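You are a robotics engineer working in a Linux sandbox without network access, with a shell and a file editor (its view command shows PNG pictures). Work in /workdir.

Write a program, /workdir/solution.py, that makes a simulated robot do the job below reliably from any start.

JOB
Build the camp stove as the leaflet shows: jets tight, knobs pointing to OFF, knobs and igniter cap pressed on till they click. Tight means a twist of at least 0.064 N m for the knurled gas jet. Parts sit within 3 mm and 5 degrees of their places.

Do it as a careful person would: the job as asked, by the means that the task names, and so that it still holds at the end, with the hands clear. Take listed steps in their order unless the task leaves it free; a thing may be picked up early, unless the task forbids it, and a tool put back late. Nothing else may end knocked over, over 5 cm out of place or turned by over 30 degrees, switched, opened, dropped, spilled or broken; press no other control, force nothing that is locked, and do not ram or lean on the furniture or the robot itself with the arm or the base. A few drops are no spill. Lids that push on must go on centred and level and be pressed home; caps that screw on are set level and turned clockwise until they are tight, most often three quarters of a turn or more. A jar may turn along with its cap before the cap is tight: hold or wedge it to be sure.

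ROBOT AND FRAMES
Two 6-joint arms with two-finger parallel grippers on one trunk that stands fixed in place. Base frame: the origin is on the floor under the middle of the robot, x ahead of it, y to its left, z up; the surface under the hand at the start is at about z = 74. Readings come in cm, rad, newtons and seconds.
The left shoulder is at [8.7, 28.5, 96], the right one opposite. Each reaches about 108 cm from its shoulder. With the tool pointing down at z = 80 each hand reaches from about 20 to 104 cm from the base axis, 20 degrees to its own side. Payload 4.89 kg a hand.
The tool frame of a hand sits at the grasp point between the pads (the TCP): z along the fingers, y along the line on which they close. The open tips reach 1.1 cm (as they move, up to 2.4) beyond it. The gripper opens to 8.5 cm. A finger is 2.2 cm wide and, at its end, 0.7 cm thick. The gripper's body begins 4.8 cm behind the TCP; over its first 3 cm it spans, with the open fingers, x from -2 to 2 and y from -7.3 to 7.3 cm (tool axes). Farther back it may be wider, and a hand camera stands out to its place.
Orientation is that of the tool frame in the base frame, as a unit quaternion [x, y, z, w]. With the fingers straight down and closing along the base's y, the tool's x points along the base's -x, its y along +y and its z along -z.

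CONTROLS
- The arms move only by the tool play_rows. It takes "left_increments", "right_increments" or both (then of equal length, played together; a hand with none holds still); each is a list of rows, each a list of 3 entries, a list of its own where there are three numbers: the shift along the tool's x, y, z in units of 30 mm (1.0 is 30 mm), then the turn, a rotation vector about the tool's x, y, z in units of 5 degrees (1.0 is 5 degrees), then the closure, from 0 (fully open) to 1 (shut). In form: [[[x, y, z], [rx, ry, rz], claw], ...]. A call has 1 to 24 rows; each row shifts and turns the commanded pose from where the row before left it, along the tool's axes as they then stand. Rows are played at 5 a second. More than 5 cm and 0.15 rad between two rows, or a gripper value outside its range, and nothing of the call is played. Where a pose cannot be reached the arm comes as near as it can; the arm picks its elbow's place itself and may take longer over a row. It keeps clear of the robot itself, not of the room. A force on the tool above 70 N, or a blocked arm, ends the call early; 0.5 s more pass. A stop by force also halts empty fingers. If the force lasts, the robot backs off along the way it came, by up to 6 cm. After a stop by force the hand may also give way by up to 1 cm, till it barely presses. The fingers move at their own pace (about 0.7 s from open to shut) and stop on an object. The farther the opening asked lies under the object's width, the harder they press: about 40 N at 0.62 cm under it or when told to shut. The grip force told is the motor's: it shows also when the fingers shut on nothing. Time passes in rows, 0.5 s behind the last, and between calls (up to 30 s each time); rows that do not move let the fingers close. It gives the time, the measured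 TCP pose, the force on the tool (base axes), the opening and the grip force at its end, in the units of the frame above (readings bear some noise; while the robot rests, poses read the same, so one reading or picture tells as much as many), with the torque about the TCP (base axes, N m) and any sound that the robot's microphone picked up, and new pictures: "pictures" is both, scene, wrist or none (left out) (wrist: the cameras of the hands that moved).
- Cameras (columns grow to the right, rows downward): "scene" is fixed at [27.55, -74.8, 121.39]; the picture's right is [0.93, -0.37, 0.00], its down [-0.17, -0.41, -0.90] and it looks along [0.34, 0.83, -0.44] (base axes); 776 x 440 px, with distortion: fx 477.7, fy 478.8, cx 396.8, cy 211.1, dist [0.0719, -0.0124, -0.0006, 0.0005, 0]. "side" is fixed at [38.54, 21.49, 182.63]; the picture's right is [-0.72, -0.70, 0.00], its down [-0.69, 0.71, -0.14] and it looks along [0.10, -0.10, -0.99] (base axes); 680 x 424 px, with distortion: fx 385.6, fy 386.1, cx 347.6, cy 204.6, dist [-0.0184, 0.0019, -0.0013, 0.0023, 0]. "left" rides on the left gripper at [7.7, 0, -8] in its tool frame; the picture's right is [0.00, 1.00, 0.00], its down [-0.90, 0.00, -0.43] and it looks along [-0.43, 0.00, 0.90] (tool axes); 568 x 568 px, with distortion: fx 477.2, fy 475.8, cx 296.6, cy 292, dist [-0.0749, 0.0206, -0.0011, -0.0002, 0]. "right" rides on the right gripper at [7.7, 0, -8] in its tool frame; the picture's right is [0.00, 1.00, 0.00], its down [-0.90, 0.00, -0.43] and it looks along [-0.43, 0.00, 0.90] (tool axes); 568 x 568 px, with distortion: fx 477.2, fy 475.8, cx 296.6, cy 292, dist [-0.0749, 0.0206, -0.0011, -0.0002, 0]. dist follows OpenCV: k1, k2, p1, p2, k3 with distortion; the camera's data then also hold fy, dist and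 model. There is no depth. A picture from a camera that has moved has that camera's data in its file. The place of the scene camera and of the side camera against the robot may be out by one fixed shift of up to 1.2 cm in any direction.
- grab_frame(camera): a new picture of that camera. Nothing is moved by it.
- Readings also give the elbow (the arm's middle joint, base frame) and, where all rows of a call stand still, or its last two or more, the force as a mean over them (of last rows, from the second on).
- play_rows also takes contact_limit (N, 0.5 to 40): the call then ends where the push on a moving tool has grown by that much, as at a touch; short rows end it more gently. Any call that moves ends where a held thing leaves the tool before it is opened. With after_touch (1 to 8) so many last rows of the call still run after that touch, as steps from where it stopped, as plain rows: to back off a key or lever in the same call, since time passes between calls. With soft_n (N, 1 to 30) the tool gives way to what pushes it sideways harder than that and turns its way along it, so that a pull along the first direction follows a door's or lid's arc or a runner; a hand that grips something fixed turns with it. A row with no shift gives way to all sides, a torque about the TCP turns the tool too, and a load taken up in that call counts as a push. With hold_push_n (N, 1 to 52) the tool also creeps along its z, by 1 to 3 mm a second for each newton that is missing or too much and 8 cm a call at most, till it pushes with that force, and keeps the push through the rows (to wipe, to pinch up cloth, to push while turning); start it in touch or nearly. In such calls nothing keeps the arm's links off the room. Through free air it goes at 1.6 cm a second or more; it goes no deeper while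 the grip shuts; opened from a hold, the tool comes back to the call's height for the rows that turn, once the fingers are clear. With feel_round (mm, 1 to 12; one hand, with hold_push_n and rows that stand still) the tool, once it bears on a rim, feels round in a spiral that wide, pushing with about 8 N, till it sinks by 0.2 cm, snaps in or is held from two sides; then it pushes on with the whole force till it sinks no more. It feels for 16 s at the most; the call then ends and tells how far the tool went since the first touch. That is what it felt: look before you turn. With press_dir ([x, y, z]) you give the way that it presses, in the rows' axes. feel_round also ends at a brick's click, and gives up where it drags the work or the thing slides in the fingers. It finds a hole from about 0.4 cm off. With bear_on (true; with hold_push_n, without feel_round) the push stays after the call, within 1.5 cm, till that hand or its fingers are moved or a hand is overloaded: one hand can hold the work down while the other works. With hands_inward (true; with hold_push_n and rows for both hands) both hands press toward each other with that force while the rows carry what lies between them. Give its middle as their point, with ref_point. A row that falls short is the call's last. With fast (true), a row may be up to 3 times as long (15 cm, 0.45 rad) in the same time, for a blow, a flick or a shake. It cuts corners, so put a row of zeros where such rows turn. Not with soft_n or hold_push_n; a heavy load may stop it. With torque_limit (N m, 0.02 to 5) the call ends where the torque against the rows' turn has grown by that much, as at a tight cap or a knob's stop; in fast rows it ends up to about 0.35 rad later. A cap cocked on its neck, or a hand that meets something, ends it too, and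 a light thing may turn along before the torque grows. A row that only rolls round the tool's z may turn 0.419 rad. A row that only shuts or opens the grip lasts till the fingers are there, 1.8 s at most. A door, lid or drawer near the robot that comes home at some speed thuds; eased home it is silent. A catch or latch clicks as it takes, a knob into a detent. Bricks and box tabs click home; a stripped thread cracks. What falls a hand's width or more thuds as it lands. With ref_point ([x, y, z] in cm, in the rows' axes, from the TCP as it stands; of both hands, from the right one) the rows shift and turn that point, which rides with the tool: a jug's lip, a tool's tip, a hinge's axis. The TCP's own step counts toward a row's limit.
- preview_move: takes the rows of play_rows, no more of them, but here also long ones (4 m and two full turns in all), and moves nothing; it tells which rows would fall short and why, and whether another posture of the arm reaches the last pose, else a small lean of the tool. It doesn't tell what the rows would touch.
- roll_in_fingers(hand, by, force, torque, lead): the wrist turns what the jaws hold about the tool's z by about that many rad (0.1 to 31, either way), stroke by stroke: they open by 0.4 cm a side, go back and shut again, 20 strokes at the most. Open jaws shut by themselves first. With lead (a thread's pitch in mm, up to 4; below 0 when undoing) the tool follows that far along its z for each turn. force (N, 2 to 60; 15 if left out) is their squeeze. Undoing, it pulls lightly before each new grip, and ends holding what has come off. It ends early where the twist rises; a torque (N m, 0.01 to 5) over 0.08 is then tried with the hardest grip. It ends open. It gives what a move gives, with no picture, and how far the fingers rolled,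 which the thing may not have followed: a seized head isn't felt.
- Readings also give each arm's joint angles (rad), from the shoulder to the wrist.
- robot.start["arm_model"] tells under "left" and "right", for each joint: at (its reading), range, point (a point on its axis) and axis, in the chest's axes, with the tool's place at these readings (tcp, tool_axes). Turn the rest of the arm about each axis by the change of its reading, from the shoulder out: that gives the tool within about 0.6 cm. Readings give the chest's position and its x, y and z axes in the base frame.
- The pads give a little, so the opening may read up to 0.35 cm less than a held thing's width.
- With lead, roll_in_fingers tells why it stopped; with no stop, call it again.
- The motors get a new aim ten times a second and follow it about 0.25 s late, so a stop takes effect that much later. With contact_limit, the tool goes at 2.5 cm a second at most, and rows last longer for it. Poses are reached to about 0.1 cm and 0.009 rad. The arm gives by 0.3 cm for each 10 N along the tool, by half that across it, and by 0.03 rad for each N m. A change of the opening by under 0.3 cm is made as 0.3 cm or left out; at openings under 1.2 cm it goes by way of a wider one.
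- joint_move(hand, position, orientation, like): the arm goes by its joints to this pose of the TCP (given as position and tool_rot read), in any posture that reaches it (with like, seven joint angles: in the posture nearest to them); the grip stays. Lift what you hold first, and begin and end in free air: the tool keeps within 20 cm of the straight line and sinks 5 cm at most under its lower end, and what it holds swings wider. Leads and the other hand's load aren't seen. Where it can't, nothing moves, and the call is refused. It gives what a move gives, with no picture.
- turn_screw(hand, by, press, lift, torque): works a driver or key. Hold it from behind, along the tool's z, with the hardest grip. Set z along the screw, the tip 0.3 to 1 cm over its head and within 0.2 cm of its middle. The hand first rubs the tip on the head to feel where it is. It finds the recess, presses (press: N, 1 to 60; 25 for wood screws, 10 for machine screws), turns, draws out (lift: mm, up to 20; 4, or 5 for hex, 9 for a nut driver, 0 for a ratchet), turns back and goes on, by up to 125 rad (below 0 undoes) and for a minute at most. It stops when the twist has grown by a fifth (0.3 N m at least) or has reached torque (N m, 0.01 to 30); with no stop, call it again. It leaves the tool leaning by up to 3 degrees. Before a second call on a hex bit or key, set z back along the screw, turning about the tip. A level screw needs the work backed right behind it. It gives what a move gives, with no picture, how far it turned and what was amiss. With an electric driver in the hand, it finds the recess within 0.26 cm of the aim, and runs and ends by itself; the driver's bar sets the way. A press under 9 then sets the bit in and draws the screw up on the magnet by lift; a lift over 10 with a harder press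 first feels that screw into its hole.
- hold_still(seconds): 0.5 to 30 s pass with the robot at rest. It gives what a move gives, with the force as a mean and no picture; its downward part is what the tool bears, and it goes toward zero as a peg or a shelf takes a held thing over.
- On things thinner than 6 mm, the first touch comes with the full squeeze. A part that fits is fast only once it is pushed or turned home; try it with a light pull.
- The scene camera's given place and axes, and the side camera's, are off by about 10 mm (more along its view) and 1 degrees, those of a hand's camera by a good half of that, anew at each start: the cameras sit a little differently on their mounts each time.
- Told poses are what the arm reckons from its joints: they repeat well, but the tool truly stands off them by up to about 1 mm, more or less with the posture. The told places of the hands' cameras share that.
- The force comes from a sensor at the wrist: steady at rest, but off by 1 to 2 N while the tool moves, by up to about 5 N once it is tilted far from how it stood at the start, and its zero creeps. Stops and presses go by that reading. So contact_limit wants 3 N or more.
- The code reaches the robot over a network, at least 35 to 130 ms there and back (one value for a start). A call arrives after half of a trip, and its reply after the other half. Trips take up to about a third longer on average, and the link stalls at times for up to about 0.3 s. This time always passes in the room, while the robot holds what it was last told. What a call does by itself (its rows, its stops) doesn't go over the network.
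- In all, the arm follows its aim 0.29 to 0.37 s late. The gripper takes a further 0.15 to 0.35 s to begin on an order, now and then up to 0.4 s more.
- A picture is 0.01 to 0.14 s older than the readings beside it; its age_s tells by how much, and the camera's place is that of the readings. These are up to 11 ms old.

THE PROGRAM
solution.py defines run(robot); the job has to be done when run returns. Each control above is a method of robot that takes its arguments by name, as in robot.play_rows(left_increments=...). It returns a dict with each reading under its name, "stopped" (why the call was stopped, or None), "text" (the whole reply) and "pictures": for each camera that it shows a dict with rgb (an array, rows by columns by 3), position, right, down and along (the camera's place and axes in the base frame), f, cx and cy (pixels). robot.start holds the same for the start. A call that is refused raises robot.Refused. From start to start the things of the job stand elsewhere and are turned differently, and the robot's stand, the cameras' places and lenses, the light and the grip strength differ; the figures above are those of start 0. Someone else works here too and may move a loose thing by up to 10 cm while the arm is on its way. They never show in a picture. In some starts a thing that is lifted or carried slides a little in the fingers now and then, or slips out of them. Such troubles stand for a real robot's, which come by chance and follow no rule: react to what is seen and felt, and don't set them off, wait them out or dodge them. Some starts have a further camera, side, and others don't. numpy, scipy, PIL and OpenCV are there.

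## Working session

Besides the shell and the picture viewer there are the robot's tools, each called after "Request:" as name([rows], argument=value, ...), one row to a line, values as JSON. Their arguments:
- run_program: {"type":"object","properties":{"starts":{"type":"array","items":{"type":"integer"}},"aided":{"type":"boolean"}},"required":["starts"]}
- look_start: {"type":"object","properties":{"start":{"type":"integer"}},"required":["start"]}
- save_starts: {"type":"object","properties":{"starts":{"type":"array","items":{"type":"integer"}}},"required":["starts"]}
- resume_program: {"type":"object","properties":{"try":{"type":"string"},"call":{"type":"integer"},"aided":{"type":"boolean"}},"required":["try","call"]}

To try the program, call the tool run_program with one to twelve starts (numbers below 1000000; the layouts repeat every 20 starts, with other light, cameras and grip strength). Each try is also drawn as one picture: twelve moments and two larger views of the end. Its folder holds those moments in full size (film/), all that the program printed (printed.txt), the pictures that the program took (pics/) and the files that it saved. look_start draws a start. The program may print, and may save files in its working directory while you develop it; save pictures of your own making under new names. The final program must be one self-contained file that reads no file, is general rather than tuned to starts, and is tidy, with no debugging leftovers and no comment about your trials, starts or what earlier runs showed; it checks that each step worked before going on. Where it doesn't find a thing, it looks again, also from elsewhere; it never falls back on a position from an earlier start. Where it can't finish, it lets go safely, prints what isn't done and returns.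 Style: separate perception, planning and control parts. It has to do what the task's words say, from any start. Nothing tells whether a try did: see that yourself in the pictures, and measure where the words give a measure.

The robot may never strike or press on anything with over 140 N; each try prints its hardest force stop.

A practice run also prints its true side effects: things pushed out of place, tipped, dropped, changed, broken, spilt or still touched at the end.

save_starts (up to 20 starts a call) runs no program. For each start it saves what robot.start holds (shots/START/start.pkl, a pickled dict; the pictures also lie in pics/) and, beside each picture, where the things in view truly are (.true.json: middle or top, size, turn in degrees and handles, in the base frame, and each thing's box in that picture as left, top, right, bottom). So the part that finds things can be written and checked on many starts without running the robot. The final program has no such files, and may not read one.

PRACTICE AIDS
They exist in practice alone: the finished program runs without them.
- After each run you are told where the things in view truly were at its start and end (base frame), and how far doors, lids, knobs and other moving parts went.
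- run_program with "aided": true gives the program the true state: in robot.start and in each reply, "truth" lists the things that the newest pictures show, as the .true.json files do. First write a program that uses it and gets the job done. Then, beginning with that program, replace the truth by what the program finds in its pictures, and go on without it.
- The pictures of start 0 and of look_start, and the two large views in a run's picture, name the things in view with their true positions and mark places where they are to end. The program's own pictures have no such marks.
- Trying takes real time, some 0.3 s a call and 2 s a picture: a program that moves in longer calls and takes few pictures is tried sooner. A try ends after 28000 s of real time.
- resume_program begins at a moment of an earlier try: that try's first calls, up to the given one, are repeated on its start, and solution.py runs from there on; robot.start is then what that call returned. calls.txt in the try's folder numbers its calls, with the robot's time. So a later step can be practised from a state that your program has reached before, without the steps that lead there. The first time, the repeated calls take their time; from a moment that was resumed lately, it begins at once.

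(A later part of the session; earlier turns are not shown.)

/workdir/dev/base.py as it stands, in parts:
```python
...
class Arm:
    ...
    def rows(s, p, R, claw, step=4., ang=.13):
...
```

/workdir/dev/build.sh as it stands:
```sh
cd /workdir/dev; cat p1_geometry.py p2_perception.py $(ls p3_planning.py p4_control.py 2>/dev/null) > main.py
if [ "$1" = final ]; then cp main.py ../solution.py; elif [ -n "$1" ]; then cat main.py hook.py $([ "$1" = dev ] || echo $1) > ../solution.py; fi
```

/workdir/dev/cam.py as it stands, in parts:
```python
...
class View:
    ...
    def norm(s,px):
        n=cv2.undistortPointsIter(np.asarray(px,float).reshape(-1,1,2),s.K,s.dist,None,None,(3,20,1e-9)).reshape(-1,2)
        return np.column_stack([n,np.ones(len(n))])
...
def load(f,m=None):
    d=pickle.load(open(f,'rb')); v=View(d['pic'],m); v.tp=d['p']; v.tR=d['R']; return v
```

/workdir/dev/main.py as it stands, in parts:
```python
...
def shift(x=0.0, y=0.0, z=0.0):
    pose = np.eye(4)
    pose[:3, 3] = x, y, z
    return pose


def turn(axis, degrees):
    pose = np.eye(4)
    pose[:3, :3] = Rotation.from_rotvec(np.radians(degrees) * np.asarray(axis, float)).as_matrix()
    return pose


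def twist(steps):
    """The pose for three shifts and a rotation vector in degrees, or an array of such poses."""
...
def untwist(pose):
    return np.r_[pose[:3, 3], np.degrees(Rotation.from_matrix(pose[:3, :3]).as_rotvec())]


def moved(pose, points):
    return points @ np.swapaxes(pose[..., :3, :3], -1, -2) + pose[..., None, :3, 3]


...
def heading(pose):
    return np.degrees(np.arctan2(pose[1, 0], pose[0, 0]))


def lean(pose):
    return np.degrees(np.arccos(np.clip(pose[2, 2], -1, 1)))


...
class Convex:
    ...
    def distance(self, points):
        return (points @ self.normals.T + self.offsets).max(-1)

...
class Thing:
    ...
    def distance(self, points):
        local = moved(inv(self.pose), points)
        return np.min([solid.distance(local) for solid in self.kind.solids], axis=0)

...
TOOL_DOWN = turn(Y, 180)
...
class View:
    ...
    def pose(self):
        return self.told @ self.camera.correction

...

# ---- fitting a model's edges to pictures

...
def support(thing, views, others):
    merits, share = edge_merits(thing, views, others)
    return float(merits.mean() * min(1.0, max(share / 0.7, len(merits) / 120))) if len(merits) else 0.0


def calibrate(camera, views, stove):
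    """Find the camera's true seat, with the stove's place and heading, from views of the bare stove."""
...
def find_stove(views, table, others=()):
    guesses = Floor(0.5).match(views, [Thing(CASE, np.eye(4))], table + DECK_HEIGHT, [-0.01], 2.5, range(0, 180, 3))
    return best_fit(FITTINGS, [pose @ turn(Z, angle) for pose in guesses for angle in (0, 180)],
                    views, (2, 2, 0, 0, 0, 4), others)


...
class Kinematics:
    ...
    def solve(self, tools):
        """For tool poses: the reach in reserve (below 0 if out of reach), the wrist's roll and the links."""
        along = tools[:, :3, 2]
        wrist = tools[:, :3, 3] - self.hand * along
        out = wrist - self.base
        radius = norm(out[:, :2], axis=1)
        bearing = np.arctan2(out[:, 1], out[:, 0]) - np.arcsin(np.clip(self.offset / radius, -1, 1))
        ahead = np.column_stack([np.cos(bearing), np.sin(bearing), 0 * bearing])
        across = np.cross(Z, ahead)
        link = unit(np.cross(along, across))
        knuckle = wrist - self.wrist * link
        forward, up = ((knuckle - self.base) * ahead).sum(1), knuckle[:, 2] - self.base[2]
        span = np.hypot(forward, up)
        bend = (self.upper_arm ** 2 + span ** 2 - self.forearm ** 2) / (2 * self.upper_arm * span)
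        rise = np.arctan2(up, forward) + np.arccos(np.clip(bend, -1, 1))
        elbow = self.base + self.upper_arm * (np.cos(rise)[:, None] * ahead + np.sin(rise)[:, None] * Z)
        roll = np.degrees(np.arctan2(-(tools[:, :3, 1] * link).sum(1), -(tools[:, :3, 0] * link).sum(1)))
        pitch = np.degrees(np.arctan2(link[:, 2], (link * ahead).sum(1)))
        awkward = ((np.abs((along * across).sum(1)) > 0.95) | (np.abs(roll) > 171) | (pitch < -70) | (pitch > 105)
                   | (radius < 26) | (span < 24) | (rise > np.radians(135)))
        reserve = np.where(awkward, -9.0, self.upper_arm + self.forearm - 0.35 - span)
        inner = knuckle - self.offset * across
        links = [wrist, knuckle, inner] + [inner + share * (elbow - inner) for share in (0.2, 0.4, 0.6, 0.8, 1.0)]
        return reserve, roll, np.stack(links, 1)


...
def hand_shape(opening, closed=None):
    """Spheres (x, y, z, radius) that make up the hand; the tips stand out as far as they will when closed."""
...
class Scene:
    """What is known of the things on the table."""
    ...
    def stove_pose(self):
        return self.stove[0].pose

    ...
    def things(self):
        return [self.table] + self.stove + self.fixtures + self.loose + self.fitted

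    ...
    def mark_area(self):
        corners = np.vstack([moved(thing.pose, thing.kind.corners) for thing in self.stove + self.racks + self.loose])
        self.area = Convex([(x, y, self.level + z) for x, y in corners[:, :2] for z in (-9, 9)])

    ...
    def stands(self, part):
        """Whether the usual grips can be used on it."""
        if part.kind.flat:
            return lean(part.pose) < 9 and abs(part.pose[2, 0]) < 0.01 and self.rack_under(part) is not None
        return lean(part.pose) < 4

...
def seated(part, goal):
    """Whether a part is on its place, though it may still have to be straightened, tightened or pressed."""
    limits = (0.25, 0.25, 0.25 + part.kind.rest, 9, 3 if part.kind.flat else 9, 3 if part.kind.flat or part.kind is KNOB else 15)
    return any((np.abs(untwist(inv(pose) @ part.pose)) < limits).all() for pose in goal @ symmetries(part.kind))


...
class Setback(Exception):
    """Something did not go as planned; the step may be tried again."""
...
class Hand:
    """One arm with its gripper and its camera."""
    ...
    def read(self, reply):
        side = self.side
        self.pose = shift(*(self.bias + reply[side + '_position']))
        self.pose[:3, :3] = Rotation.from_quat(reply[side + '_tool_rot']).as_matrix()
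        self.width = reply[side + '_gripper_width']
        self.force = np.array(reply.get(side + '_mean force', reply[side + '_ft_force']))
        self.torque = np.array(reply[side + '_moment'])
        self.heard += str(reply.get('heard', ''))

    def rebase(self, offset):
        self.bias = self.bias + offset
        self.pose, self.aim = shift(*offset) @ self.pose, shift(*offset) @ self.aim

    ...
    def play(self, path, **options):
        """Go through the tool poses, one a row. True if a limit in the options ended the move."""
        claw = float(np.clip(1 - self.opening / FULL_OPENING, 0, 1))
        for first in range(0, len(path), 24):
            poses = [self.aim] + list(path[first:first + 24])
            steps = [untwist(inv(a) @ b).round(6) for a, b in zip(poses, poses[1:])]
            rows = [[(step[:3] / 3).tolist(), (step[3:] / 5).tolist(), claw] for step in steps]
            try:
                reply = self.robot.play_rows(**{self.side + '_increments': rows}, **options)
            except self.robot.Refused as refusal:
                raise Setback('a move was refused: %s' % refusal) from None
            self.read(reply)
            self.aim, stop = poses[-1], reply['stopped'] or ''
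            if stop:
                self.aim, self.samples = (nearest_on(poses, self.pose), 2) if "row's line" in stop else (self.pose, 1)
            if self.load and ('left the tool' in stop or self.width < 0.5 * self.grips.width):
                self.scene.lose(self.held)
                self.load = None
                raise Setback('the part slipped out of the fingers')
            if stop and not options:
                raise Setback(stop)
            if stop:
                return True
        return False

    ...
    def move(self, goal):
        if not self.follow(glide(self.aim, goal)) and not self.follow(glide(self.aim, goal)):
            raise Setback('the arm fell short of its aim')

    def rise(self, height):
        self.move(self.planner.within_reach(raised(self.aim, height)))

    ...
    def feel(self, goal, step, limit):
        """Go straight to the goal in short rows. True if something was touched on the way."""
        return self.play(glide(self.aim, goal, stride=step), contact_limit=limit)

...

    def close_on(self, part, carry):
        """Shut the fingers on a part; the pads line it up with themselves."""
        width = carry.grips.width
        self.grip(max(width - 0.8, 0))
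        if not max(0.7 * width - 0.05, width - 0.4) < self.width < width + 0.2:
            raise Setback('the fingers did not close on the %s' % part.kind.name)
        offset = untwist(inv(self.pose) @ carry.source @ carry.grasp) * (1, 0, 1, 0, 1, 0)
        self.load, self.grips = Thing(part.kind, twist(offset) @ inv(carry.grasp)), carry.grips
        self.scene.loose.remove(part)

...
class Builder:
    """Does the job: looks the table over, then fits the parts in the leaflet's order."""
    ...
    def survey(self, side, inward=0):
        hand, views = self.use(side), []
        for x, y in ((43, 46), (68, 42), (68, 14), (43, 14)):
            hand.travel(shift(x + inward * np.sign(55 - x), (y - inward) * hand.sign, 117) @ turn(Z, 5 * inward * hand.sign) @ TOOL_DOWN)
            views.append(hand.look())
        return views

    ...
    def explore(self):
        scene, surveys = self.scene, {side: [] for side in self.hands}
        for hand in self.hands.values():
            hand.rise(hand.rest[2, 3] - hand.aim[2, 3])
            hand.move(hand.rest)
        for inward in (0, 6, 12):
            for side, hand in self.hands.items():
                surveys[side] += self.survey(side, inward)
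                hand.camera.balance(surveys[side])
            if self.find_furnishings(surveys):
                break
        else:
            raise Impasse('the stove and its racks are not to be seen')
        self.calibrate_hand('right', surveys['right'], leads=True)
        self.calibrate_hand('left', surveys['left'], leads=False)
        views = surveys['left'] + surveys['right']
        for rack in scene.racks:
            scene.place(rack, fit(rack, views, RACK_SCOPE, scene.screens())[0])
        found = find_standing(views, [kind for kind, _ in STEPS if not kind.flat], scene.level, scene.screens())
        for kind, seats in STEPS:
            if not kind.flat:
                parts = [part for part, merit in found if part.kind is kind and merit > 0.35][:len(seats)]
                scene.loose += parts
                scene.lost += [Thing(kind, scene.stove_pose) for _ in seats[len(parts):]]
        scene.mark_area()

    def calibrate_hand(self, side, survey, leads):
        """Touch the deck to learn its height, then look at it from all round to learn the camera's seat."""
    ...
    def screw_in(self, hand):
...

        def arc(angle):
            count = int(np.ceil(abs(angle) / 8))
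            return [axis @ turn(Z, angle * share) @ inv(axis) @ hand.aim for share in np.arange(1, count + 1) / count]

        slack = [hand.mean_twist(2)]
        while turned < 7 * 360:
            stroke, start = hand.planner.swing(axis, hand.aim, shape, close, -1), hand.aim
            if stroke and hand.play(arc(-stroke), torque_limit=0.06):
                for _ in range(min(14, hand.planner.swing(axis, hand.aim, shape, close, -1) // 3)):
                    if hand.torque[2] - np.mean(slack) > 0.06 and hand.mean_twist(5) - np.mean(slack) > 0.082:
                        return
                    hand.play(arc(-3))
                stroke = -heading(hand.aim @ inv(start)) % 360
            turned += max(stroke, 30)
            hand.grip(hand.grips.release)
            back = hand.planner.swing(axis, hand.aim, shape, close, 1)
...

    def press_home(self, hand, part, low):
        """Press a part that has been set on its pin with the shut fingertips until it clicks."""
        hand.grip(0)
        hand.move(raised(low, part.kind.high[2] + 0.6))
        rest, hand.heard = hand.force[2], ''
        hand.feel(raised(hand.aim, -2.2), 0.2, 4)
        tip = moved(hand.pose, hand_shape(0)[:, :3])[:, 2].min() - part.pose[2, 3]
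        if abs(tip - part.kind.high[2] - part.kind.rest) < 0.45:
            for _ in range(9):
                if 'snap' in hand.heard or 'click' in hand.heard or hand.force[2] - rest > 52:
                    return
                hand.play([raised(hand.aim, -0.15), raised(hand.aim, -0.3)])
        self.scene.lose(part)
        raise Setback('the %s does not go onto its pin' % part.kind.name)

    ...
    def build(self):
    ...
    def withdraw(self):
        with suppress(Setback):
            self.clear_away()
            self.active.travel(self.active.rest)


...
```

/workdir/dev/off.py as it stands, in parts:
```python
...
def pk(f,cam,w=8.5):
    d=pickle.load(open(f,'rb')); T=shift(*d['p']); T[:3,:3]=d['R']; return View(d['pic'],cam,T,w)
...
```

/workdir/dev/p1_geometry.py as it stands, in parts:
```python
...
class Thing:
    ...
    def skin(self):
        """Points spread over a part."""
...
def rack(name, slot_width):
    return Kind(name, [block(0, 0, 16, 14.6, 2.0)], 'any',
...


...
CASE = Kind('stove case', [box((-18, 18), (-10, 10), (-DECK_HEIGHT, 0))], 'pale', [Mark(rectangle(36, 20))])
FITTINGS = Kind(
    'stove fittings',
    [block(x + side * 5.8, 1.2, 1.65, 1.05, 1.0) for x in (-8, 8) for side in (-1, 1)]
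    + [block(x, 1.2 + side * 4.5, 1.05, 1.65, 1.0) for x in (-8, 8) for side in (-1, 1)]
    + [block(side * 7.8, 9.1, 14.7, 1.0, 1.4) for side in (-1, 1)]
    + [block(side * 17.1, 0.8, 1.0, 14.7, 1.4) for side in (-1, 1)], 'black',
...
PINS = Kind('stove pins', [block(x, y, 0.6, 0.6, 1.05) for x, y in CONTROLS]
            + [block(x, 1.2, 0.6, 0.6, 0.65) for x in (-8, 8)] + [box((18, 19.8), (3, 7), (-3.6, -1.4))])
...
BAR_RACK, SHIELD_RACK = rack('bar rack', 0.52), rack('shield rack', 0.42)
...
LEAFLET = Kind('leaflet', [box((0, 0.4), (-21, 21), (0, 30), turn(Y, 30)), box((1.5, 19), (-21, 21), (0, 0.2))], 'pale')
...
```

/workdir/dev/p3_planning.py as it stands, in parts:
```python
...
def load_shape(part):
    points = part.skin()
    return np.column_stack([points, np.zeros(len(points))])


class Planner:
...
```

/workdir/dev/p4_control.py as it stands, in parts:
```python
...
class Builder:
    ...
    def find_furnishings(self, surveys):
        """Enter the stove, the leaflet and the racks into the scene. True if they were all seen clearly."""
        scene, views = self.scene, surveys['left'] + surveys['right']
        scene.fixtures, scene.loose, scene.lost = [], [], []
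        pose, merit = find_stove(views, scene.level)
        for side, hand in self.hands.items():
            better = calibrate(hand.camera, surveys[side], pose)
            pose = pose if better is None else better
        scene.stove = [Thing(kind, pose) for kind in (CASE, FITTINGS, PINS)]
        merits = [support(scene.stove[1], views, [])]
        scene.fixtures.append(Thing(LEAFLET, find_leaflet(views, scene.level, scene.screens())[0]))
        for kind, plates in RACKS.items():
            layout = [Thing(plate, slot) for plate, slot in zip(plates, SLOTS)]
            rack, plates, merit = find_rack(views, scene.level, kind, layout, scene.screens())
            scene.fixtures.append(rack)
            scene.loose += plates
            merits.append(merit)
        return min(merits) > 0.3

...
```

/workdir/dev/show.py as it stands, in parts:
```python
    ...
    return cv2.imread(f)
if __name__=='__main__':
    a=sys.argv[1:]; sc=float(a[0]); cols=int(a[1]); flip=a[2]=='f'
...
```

```bash
cd /workdir; cat > dev/hook.py <<'EOF'


# ---------------------------------------------------------------- dev hook
import os, sys, time, pickle, traceback
np.set_printoptions(precision=2, suppress=True, linewidth=250)
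_LOG = open('log.txt', 'w', buffering=1); _S = dict(calls=0, clock=0, views=0, depth=0, t0=time.time(), B=None, slip=None, rate=0.0, notes=[])
_KINDS = {k.name: k for k in list(globals().values()) if isinstance(k, Kind)}
_RNG = np.random.default_rng()
def log(*a): print('%4d %6.1f' % (_S['calls'], _S['clock']), ' ' * _S['depth'], *a, file=_LOG)
def p6(p): return np.r_[p[:3, 3], lean(p) if p[2, 2] > 0 else 180 - lean(p), heading(p)]
def q6(p): return np.r_[p[:3, 3], lean(p), heading(p)]
def dump_things(ts): return [(t.kind.name, t.pose.copy()) for t in ts]
class Spy:
    def __init__(s, r): s.r, s.start, s.Refused = r, r.start, r.Refused
    def __getattr__(s, n):
        def f(**k):
            _S['calls'] += 1
            fake = False
            if n == 'play_rows' and _S['slip'] is not None:
                key = [q for q in k if q.endswith('increments')][0]; rows = k[key]
                if len(rows) > _S['slip']:
                    side = key.split('_')[0]; wide = float(np.clip(1 - (_S['B'].hands[side].width + 0.8) / 8.5, 0, 1))
                    k[key] = rows[:_S['slip']][-22:] + [[r[0], r[1], wide] for r in rows[_S['slip']:_S['slip'] + 2]] if _S['slip'] < 22 else rows[:22] + [[r[0], r[1], wide] for r in rows[22:]]
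                    _S['slip'], fake = None, True
                else: _S['slip'] -= len(rows)
            rep = getattr(s.r, n)(**k); _S['clock'] = rep.get('clock', _S['clock'])
            if fake: rep = dict(rep, stopped='FAKE: the held thing left the tool'); _S['notes'].append('fake')
            if rep.get('stopped') and 'as much as was asked' not in rep['stopped']: log('STOP', rep['stopped'][:150])
            extra = [l for l in rep['text'].split('\n') if not l.startswith(('left', 'right', 'chest', 'clock', 'stopped')) and n != 'grab_frame']
            if extra: log('TEXT', extra)
            _S['text'] = [l for l in rep['text'].split('\n') if not l.startswith(('left_', 'right_', 'chest', 'clock')) and 'joints allow' not in l]
            return rep
        return f
def wrap(owner, name, after=None, before=None):
    get = (lambda: owner[name]) if isinstance(owner, dict) else (lambda: getattr(owner, name))
    f = get()
    def g(*a, **k):
        if before: before(*a, **k)
        _S['depth'] += 1
        try: r = f(*a, **k)
        finally: _S['depth'] -= 1
        if after: after(r, *a, **k)
        return r
    owner.__setitem__(name, g) if isinstance(owner, dict) else setattr(owner, name, g)
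def _look(v, h):
    _S['views'] += 1; v.id = _S['views']
    pickle.dump(dict(png=cv2.imencode('.png', v.raw)[1], matrix=v.matrix, dist=v.distortion, told=v.told, tool=v.tool, width=h.width, side=h.side,
                     correction=h.camera.correction, white=h.camera.white, things=dump_things(h.scene.things()),
                     held=dump_things([h.held]) if h.load else [], calls=_S['calls']), open('v%03d.pkl' % v.id, 'wb'))
wrap(Hand, 'look', _look)
def _ids(views): return 'v%d' % views[0].id + ('-%d' % views[-1].id if len(views) > 1 else '')
def _fit(r, thing, views, scope, *a, **k):
    caller = sys._getframe(2)
    if isinstance(caller.f_locals.get('self'), Builder) or caller.f_code.co_name == 'fit_in_slot' and isinstance(sys._getframe(3).f_locals.get('self'), Builder):
        about = a[1] if len(a) > 1 and a[1] is not None else thing.pose
        log('fit', caller.f_code.co_name, thing.kind.name.split()[-1], _ids(views), untwist(inv(about) @ r[0] @ inv(thing.pose) @ about), 'm%.2f' % r[1])
wrap(globals(), 'fit', _fit)
wrap(globals(), 'calibrate', lambda r, c, v, s: log('calibrate', untwist(c.correction), None if r is None else p6(r)))
for _n in ('find_stove', 'find_leaflet', 'read_arrow'):
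    wrap(globals(), _n, lambda r, *a, _n=_n, **k: log(_n, p6(r[0]), '%.2f' % r[1]))
wrap(globals(), 'find_rack', lambda r, *a, **k: log('find_rack', p6(r[0].pose), '%.2f' % r[2]))
wrap(globals(), 'find_standing', lambda r, *a, **k: log('standing', ' '.join('%s(%.1f,%.1f)%.2f' % (t.kind.name.split()[-1], *t.pose[:2, 3], m) for t, m in r[:14])))
wrap(globals(), 'find_anywhere', lambda r, kind, views, *a: log('ANYWHERE', kind.name, _ids(views), 'mid', r[0].middle, 'z', r[0].pose[:3, 2], 'y', r[0].pose[:3, 1], 'm%.2f' % r[1]))
def _h(h): return '%.2f' % (h.held.pose[2, 3] - h.scene.stove_pose[2, 3]) if h.load else 'z%.2f' % h.pose[2, 3]
wrap(Hand, 'feel', lambda r, h, g, *a: r and log('touch', sys._getframe(2).f_code.co_name, 'left %.2f' % norm(h.pose[:3, 3] - g[:3, 3]), 'h', _h(h), 'f', h.force))
wrap(Hand, 'feel_for_hole', lambda r, h: log('hole h', _h(h), 'at', (inv(h.scene.stove_pose) @ h.held.pose)[:3, 3]))
wrap(Hand, 'rub', lambda r, h, f, s: log('rub h', _h(h), 'f', h.force))
wrap(Hand, 'walled_in', lambda r, h, f: log('walled', r))
wrap(Hand, 'rebase', lambda r, h, o: log('rebase', h.side, o))
wrap(Hand, 'mean_twist', lambda r, h, n: log('twist %.3f' % r if n < 5 else 'TIGHT? %.3f' % r, n, _h(h), 'w', h.width))
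wrap(Hand, 'follow', lambda r, h, p: r or log('ASTRAY', p6(p[-1]), p6(h.pose), _S['text']))
wrap(Planner, 'swing', lambda r, *a: log('swing', r, a[-1]))
def _bring(b, part, c):
    log('bring', c.side, 'usual' if c.grips.usual else 'ODD w%.1f' % c.grips.width, 'from', p6(c.source @ c.grasp), 'to', p6(c.goal @ c.grasp), 'cost %.1f' % c.cost,
        '' if seated(Thing(part.kind, c.goal), b.goal) else 'STOPOVER %s' % q6(c.goal))
wrap(Builder, 'bring', None, _bring)
def _closed(r, h, part, c):
    if _RNG.random() < _S['rate'] and not seated(part, _S['B'].goal): _S['slip'] = int(_RNG.integers(3, 26))
wrap(Hand, 'close_on', _closed)
def _noslip(*a, **k): _S['slip'] = None
wrap(Hand, 'release', None, _noslip)
wrap(Hand, 'feel', None, lambda h, g, *a: _noslip() if g[2, 3] < h.aim[2, 3] else None)
wrap(Builder, 'press_home', lambda r, b, h, *a: log('pressed', h.force, h.heard))
wrap(Builder, 'park', None, lambda b, h: log('PARK'))
wrap(Builder, 'put_by', None, lambda b, h, g: log('PUT_BY', q6(g)))
wrap(Builder, 'misfits', lambda r, b: log('MISFITS', [(p.kind.name, e) for p, e in r.items()]))
wrap(Builder, 'look_around', lambda r, b, s, *a: log('around', s, _ids(r)))
wrap(Scene, 'lose', None, lambda s, p: log('LOSE', p.kind.name, q6(p.pose)))
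_init = Setback.__init__
def _setback(s, *a): _init(s, *a); log('SETBACK', *a, [f.name for f in traceback.extract_stack()[:-1] if f.name not in ('g', 'f')][-4:])
Setback.__init__ = _setback
def save_state(b):
    st = dict(calls=_S['calls'], views=_S['views'], scene={k: dump_things(getattr(b.scene, k)) for k in ('stove', 'fixtures', 'loose', 'fitted', 'lost')},
              area=b.scene.area.corners, active=b.active.side,
              hands={s: dict(correction=h.camera.correction, white=h.camera.white, slack=h.camera.slack, bias=h.bias, aim=h.aim, opening=h.opening) for s, h in b.hands.items()})
    pickle.dump(st, open('state_%d.pkl' % _S['calls'], 'wb'))
def _attempt(b, count, action, *a):
    if not b.active.load: save_state(b)
    log('=====', a[0].name if a else action.__name__, len(a[1]) if a else '', 'try', count, 'real %.0f' % (time.time() - _S['t0']))
wrap(Builder, 'attempt', lambda r, b, count, action, *a: b.trouble and _S['notes'].append('%s@%d:%s' % (a[0].name.split()[-1] if a else 'check', _S['calls'], str(b.trouble)[:40])), _attempt)
wrap(Builder, '__init__', lambda r, b, robot: _S.update(B=b))
_run = run
def run(robot):
    try: _run(Spy(robot))
    except Exception: log(traceback.format_exc()); print(traceback.format_exc()[-600:])
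    log('end real %.0f cpu %.0f' % (time.time() - _S['t0'], time.process_time()))
    print('clock %.0f' % _S['clock'], '; '.join(_S['notes'])[:700])
EOF
cat > dev/lg.sh <<'EOF'
# usage: lg.sh LOG [from-call] [to-call]
awk -v a=${2:-0} -v b=${3:-99999} '!/^ *[0-9]+ / || ($1>=a && $1<=b)' $1 | grep -v -E "swing|twist|fit set_on|rebase|calibrate|find_|standing" | sed -e 's/  */ /g' -e 's/stopped in row [0-9]* //' -e 's/; the commanded.*//' -e 's/-\?0\. /0 /g' -e 's/\( 0\)\{3,\} *\]/]/' -e 's/^ *\([0-9]*\) [0-9.]* /\1 /' | cut -c1-170
EOF
cat > dev/mock.py <<'EOF'
"""Kinematic stand-in for the robot: real survey pictures for explore, perception stubbed afterwards."""
import sys,os,pickle,time,traceback; sys.path.insert(0,'/workdir/dev')
import main; from main import *
np.set_printoptions(precision=2,suppress=True,linewidth=200)
class Fake:
    Refused=KeyError
    def __init__(s,n):
        s.n=n; s.start=pickle.load(open(f'/workdir/shots/{n}/start.pkl','rb')); s.T={}; s.w={}; s.rows=0; s.calls=0; s.pics=0; s.B=None; s.spin=0; s.want=None
        for h in ('left','right'):
            s.T[h]=shift(*s.start[h+'_position'])@TOOL_DOWN; s.w[h]=8.5
    def rep(s,stop=None,heard=''):
        r=dict(stopped=stop,text='',heard=heard)
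        for h in s.T:
            r.update({h+'_position':list(s.T[h][:3,3]),h+'_tool_rot':Rotation.from_matrix(s.T[h][:3,:3]).as_quat(),h+'_gripper_width':s.w[h],h+'_ft_force':[0,0,0],h+'_moment':[0,0,.15*(s.spin>1400 and s.w[h]<1.5)]})
        return r
    def play_rows(s,**k):
        s.calls+=1; h='left' if 'left_increments' in k else 'right'; rows=k[h+'_increments']; assert 0<len(rows)<=24; s.rows+=len(rows)
        H=s.B.hands[h]; callers=[f.name for f in traceback.extract_stack()]
        for a,b,c in rows:
            assert norm(a)*3<5 and np.radians(norm(b)*5)<.15,(a,b)
            s.T[h]=s.T[h]@twist(np.r_[np.array(a)*3,np.array(b)*5]); w=8.5*(1-c)
            res=H.planner.kinematics.solve(s.T[h][None])[0][0]
            if res<-.3: print('   out of reach',res,callers[-6:-1])
            if 'close_on' in callers: w=s.want
            elif H.load: w=max(w,H.grips.width)
            s.w[h]=w
            if 'torque_limit' in k:
                s.spin+=abs(b[2])*5
                if s.spin>1400: return s.rep("row's line")
            if 'contact_limit' in k and 'press_home' in callers and moved(s.T[h],hand_shape(0)[:,:3])[:,2].min()<78.8+1.75: return s.rep("row's line",'snap')
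            if 'contact_limit' in k and 'calibrate_hand' in callers and moved(s.T[h],hand_shape(0)[:,:3])[:,2].min()<78.8: return s.rep("row's line")
            if 'contact_limit' in k and 'set_on' in callers and (s.T[h]@H.load.pose)[2,3]<s.B.goal[2,3] and s.B.scene.stove[0].distance(s.T[h][None,:3,3]*(1,1,0)+77*Z)[0]<0: return s.rep("row's line")
        return s.rep()
    def grab_frame(s,camera):
        s.pics+=1; return dict(pictures={camera:s.start['pictures'][camera]})
K={k.name:k for k in vars(main).values() if isinstance(k,Kind)}
def scene_for(n):
    return {k:[Thing(K[a],b) for a,b in v] for k,v in pickle.load(open(f'/tmp/scene{n}.pkl','rb')).items()}
def stub():
    main.fit=lambda t,*a,**k:(t.pose,.5); main.calibrate=lambda c,v,s:s
    main.read_arrow=lambda p,*a:(p@turn(Z,np.random.uniform(0,360) if sys._getframe(1).f_code.co_name=='locate' else 0),.8)
    co=Hand.close_on
    def close_on(h,part,carry): h.robot.want=carry.grips.width; h.robot.spin=0; return co(h,part,carry)
    Hand.close_on=close_on
    def init(s,*a): Exception.__init__(s,*a); print('   SETBACK',*a,[f.name for f in traceback.extract_stack()[:-1]][-5:])
    Setback.__init__=init
    Builder.search=lambda b,lost,v,c:(b.scene.lost.remove(lost),b.scene.loose.append(lost))
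def builder(n):
    sc=scene_for(n); F=Fake(n); B=F.B=Builder(F)
    for hand in B.hands.values(): hand.rise(hand.rest[2,3]-hand.aim[2,3]); hand.move(hand.rest)
    for s in B.hands: B.survey(s)
    vars(B.scene).update(sc); B.scene.mark_area()
    return F,B
if __name__=='__main__':
    stub()
    for n in map(int,sys.argv[1:]):
        t=time.time(); F,B=builder(n)
        try:
            B.calibrate_hand('right',[],True); B.calibrate_hand('left',[],False)
        except Setback as e: print('cal',e)
        for h in B.hands.values(): h.rebase(-h.bias)
        print(n,'explored',F.rows,F.calls,round(time.time()-t))
        B.explore=lambda:0
        br=B.bring
        def bring(part,c):
            if not c.grips.usual or c.cost>6: print('   ',part.kind.name,c.side,c.grips.usual,'%.1f'%c.cost,seated(Thing(part.kind,c.goal),B.goal))
            return br(part,c)
        B.bring=bring
        try: B.build()
        except Impasse as e: print('IMPASSE',e)
        B.withdraw()
        print(n,'rows',F.rows,'calls',F.calls,'pics',F.pics,'sim',round(F.rows/5+F.calls*.6),'cpu',round(time.time()-t))
EOF
sh dev/build.sh; ls /tmp/scene*.pkl; ls runs/; cd dev; (timeout 500 python mock.py 0 1 > /tmp/m0.txt 2>&1 &) ; timeout 500 python mock.py 2 3 2>&1 | tail -40; cat /tmp/m0.txt | tail -40
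```

```text
/tmp/scene0.pkl
/tmp/scene1.pkl
/tmp/scene2.pkl
/tmp/scene3.pkl
/tmp/scene4.pkl
/tmp/scene5.pkl
002_start0
003_start0
004_start0
005_start0
006_start0
007_start0
008_start0
009_start0
010_start0
010_start1
010_start10
010_start11
010_start2
010_start3
010_start4
010_start5
010_start6
010_start7
010_start8
010_start9
011_start0
011_start1
011_start2
011_start3
012_start3
012_start4
012_start5
012_start6
013_start10
013_start7
013_start8
013_start9
2 explored 374 35 1
    wind shield left False 5.1 True
    wind shield left True 9.3 True
    wind shield left False 4.7 True
    wind shield left False 4.5 True
    wind shield right False 1.3 True
2 rows 4061 calls 500 pics 110 sim 1112 cpu 30
3 explored 336 34 3
    wind shield right False 1.3 True
    wind shield right False 1.6 True
    wind shield right False 2.4 True
    wind shield right False 1.2 True
3 rows 3608 calls 473 pics 110 sim 1005 cpu 47
```

```bash
cd /workdir/dev; sleep 20; cat /tmp/m0.txt; python - <<'EOF'
from mock import *
sc=scene_for(3); S=Scene(); vars(S).update(sc)
for t in S.fixtures+S.loose[:8]: print(t.kind.name,t.pose[:3,3],heading(t.pose), t.kind.flat and S.stands(t))
EOF
ls /tmp/sv*.pkl; cat /tmp/t3.py | head -30
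```

```text
0 explored 337 34 3
    wind shield right False 1.3 True
    wind shield right False 1.9 True
    wind shield right False 2.9 True
    wind shield right False 1.2 True
0 rows 3627 calls 472 pics 110 sim 1009 cpu 45
1 explored 340 34 3
    wind shield right False 1.3 True
    wind shield right False 1.7 True
    wind shield right False 2.7 True
    wind shield right False 1.1 True
1 rows 3669 calls 472 pics 110 sim 1017 cpu 40
leaflet [88.51 -7.52 74.  ] 9.166324179142197 False
shield rack [ 70.6 -33.9  74. ] -152.0 False
bar rack [69.4 33.6 74. ] 8.0 False
wind shield [ 68.21 -29.44  74.5 ] -151.72934655942097 False
wind shield [ 69.89 -32.53  74.5 ] -151.94117924012215 False
wind shield [ 71.29 -35.41  74.5 ] -151.4143350341705 False
wind shield [ 73.45 -39.13  74.5 ] -151.62762180531223 False
short pot bar [70.08 28.42 74.5 ] 7.551852525986435 True
long pot bar [69.66 31.79 74.5 ] 7.583122240944719 True
short pot bar [68.95 35.19 74.5 ] 7.9728445674720145 True
long pot bar [68.68 39.1  74.5 ] 7.601781169349464 True
/tmp/sv0.pkl
/tmp/sv1.pkl
/tmp/sv10.pkl
/tmp/sv11.pkl
/tmp/sv2.pkl
/tmp/sv3.pkl
/tmp/sv4.pkl
/tmp/sv5.pkl
/tmp/sv6.pkl
/tmp/sv7.pkl
/tmp/sv8.pkl
/tmp/sv9.pkl
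import sys,os; sys.path.insert(0,'/workdir/dev')
from off import *
ims=[]
for s in map(int,sys.argv[1:]):
    f=f'/tmp/sv{s}.pkl'; t=time.time(); T=truth(s)
    if not os.path.exists(f):
        cams={'l':Camera(),'r':Camera()}
        V={h:[pk(f'/workdir/runs/010_start{s}/sv_{h}{i}.pkl',cams[h]) for i in range(4)] for h in 'lr'}
        for h in 'lr': cams[h].balance(V[h])
        S=shift(*T[0]['centre'][:2],78.8)@turn(Z,T[0]['yaw'])@shift(-.9)
        S,m=find_stove(V['l']+V['r'],74)
        S2=calibrate(cams['l'],V['l'],S)
        S=S2 if S2 is not None else S
        S3=calibrate(cams['r'],V['r'],S)
        if S3 is not None:
            d=S[:3,3]-S3[:3,3]; cams['r'].correction=cams['r'].correction@shift(*(V['r'][0].pose[:3,:3].T@d))
        for c in cams.values(): c.slack=.7
        pickle.dump((cams,S),open(f,'wb'))
    cams,S=pickle.load(open(f,'rb'))
    A=[pk(f'/workdir/runs/010_start{s}/sv_{h}{i}.pkl',cams[h]) for h in 'lr' for i in range(4)]
    tab=S[2,3]-4.8
    known=[Thing(CASE,S),Thing(FITTINGS,S),Thing(PINS,S)]; t=time.time()
    P,m=find_leaflet(A,tab,known); print(s,'leaf',untwist(P)[[0,1,5]],round(m,2),round(time.time()-t,1),end=' ')
    known.append(Thing(LEAFLET,P))
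    for kinds,rk,nm in (([SHIELD]*4,SHIELD_RACK,'wind shield'),([SHORT_BAR,LONG_BAR]*2,BAR_RACK,'pot bar')):
        R,pl,m=find_rack(A,tab,[Thing(*z) for z in zip(kinds,SLOTS)],known); pl=[Thing(*z) for z in zip(kinds,pl)]; tt=[x for x in T if nm in x['name']]
        err=max(min(norm(p.middle[:2]-x['centre'][:2]) for x in tt if x['name']==p.kind.name) for p in pl)
        print(nm,round(err,1),round(m,2),round(time.time()-t,1),end=' ')
        known+=pl+[Thing(rk,R)]
    F=find_standing(A,[JET,CUP,RING,COVER,CAP,KNOB],tab,known)
```

```bash
cd /workdir/dev; python - <<'EOF'
import re
s=open('p3_planning.py').read()
s=s.replace("""        points = part.skin()
        return next((rack for rack in self.racks if part.kind.flat and rack.distance(points).min() < -0.6), None)
""","""        points = part.skin()
        points = points[points[:, 2] < self.level + BAR_RACK.high[2] - 0.6]
        return next((rack for rack in self.racks if part.kind.flat and (rack.distance(points) < -0.2).any()), None)
""")
open('p3_planning.py','w').write(s)
EOF
sh build.sh; cat > /tmp/mk.py <<'EOF'
import sys; sys.path.insert(0,'/workdir/dev')
from off import *
from mock import Fake
for n in map(int,sys.argv[1:]):
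    t=time.time(); B=Builder(Fake(n)); sv={h:[pk(f'/workdir/runs/010_start{n}/sv_{h[0]}{i}.pkl',B.hands[h].camera) for i in range(4)] for h in B.hands}
    B.survey=lambda side,inward=0: sv[side]; B.calibrate_hand=lambda *a,**k:None
    for h in B.hands.values(): h.rise=h.move=lambda *a:None
    B.explore(); sc=B.scene
    print(n,len(sc.loose),len(sc.lost),sum(sc.stands(p) for p in sc.loose),round(time.time()-t))
    pickle.dump({k:[(t.kind.name,t.pose) for t in getattr(sc,k)] for k in ('stove','fixtures','loose')},open(f'/tmp/scene{n}.pkl','wb'))
EOF
export OMP_NUM_THREADS=1 OPENBLAS_NUM_THREADS=1; (python /tmp/mk.py 0 1 2 3 4 5 > /tmp/a.txt 2>&1 &); python /tmp/mk.py 6 7 8 9 10 11 2>&1 | tail; sleep 5; cat /tmp/a.txt
```

```text
6 19 0 19 15
7 19 0 19 13
8 19 0 19 13
9 19 0 19 15
10 19 0 19 13
11 18 1 18 13
0 18 1 18 14
1 18 1 18 13
Traceback (most recent call last):
  File "/tmp/mk.py", line 8, in <module>
    B.explore(); sc=B.scene
    ~~~~~~~~~^^
  File "/workdir/dev/main.py", line 1599, in explore
    raise Impasse('the stove and its racks are not to be seen')
main.Impasse: the stove and its racks are not to be seen
```

```bash
cd /workdir/dev; cat > /tmp/mk2.py <<'EOF'
import sys; sys.path.insert(0,'/workdir/dev')
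from off import *
import main
from mock import Fake
for name,show in (('find_rack',lambda r:round(r[2],2)),('support',None),('find_standing',lambda r:' '.join('%s%.2f'%(t.kind.name.split()[-1],m) for t,m in r[:14]))):
    def w(f=getattr(main,name),name=name,show=show):
        def g(*a,**k):
            r=f(*a,**k)
            if show: print('  ',name,show(r))
            elif sys._getframe(1).f_code.co_name=='find_furnishings': print('   stove',round(r,2))
            return r
        return g
    setattr(main,name,w())
for n in map(int,sys.argv[1:]):
    t=time.time(); B=Builder(Fake(n)); sv={h:[pk(f'/workdir/runs/010_start{n}/sv_{h[0]}{i}.pkl',B.hands[h].camera) for i in range(4)] for h in B.hands}
    B.survey=lambda side,inward=0: sv[side]; B.calibrate_hand=lambda *a,**k:None
    for h in B.hands.values(): h.rise=h.move=lambda *a:None
    ff=B.find_furnishings; B.find_furnishings=lambda s:ff(s) or True
    B.explore(); sc=B.scene
    print(n,len(sc.loose),[p.kind.name for p in sc.lost],sum(sc.stands(p) for p in sc.loose),round(time.time()-t))
    pickle.dump({k:[(t.kind.name,t.pose) for t in getattr(sc,k)] for k in ('stove','fixtures','loose')},open(f'/tmp/scene{n}.pkl','wb'))
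EOF
export OMP_NUM_THREADS=1 OPENBLAS_NUM_THREADS=1; (python /tmp/mk2.py 0 1 2 11 > /tmp/a.txt 2>&1 &); python /tmp/mk2.py 3 4 5 6 2>&1 | tail -30; sleep 5; cat /tmp/a.txt
```

```text
   stove 0.56
   find_rack 0.56
   find_rack 0.51
   find_standing cover0.77 cover0.68 cap0.67 cup0.64 knob0.62 ring0.60 jet0.59 knob0.59 ring0.58 cup0.57 jet0.49 cup0.26 cup0.25 cup0.21
3 19 [] 19 14
   stove 0.62
   find_rack 0.5
   find_rack 0.5
   find_standing cover0.79 cover0.77 knob0.70 knob0.70 cap0.69 ring0.65 cup0.61 jet0.60 jet0.59 cup0.58 ring0.58 cup0.24 cover0.21 cup0.21
4 19 [] 19 14
   stove 0.31
   find_rack 0.5
   find_rack 0.54
   find_standing cover0.71 knob0.70 ring0.63 cap0.62 cup0.60 cup0.58 knob0.57 ring0.53 jet0.46 cover0.40 jet0.36 knob0.29 knob0.20 knob0.18
5 19 [] 19 12
   stove 0.39
   find_rack 0.53
   find_rack 0.48
   find_standing cover0.79 cover0.76 ring0.62 ring0.60 cup0.59 jet0.49 knob0.45 cup0.44 knob0.44 jet0.43 cap0.39 cover0.22 cover0.22 cup0.21
6 19 [] 19 13
   stove 0.38
   find_rack 0.57
   find_rack 0.56
   find_standing cover0.74 knob0.72 cover0.69 cup0.65 ring0.62 ring0.61 jet0.50 knob0.47 cup0.45 cap0.41 jet0.34 jet0.34 cup0.22 cover0.21
0 18 ['gas jet'] 18 14
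   stove 0.44
   find_rack 0.54
   find_rack 0.51
   find_standing knob0.75 cover0.73 cover0.67 knob0.65 ring0.64 cup0.64 cup0.58 cap0.57 ring0.42 jet0.38 jet0.28 knob0.25 knob0.24 cover0.23
1 18 ['gas jet'] 18 14
   stove 0.27
   find_rack 0.49
   find_rack 0.5
   find_standing cover0.77 cover0.77 cap0.71 ring0.61 cup0.59 cup0.58 jet0.55 ring0.52 knob0.52 knob0.46 jet0.32 cup0.25 cup0.24 cup0.21
2 18 ['gas jet'] 18 13
   stove 0.63
   find_rack 0.43
   find_rack 0.53
   find_standing cover0.75 ring0.65 cup0.64 jet0.61 knob0.60 cup0.43 cover0.42 jet0.40 cap0.39 knob0.36 ring0.27 knob0.22 knob0.21 cup0.21
11 18 ['flame ring'] 18 13
```

```bash
cd /workdir/dev; python - <<'EOF'
s=open('p4_control.py').read()
old=s[s.index("        pose, merit = find_stove(views, scene.level)\n        for side, hand"):s.index("        scene.fixtures.append(Thing(LEAFLET")]
new="""        pose, merits = find_stove(views, scene.level)[0], [0.0]
        for side, hand in self.hands.items():
            if (better := calibrate(hand.camera, surveys[side], pose)) is not None:
                pose, merits = better, [max(merits[0], support(Thing(FITTINGS, better), surveys[side], []))]
        scene.stove = [Thing(kind, pose) for kind in (CASE, FITTINGS, PINS)]
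"""
s=s.replace(old,new)
open('p4_control.py','w').write(s)
EOF
sh build.sh; sed -i 's/^            return r$/            return [(t,m+.09) for t,m in r] if name=="find_standing" else r/' /tmp/mk2.py
export OMP_NUM_THREADS=1 OPENBLAS_NUM_THREADS=1; (python /tmp/mk2.py 0 1 > /tmp/a.txt 2>&1; python mock.py 0 1 3 4 5 6 >> /tmp/a.txt 2>&1 ) & python /tmp/mk2.py 2 11 2>&1 | grep -v find_; python mock.py 2 7 8 9 10 11 2>&1; wait; grep -v find_ /tmp/a.txt
```

```text
   stove 0.56
   stove 0.57
2 19 [] 19 17
   stove 0.71
11 19 [] 19 16
2 explored 374 35 1
    wind shield left True 9.6 True
    wind shield left True 6.4 True
2 rows 4110 calls 497 pics 122 sim 1120 cpu 14
7 explored 337 34 1
7 rows 3477 calls 459 pics 122 sim 971 cpu 17
8 explored 342 34 1
8 rows 3522 calls 463 pics 122 sim 982 cpu 19
9 explored 357 35 1
    wind shield left True 9.9 True
9 rows 3984 calls 472 pics 122 sim 1080 cpu 18
10 explored 346 34 1
10 rows 3873 calls 473 pics 122 sim 1058 cpu 22
11 explored 342 34 1
11 rows 3623 calls 458 pics 122 sim 999 cpu 23
   stove 0.69
   stove 0.66
0 19 [] 19 17
   stove 0.66
   stove 0.69
1 19 [] 19 16
0 explored 338 34 1
0 rows 3414 calls 459 pics 122 sim 958 cpu 20
1 explored 340 34 1
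1 rows 3565 calls 461 pics 122 sim 990 cpu 16
3 explored 336 34 1
3 rows 3468 calls 463 pics 122 sim 971 cpu 21
4 explored 355 35 1
    wind shield right True 6.1 True
    wind shield left True 7.3 True
4 rows 3909 calls 468 pics 122 sim 1063 cpu 19
5 explored 339 34 1
5 rows 3566 calls 465 pics 122 sim 992 cpu 27
6 explored 342 34 1
6 rows 3938 calls 472 pics 122 sim 1071 cpu 18
```

```bash
cd /workdir; sh dev/build.sh dev
```

```text
(no output)
```

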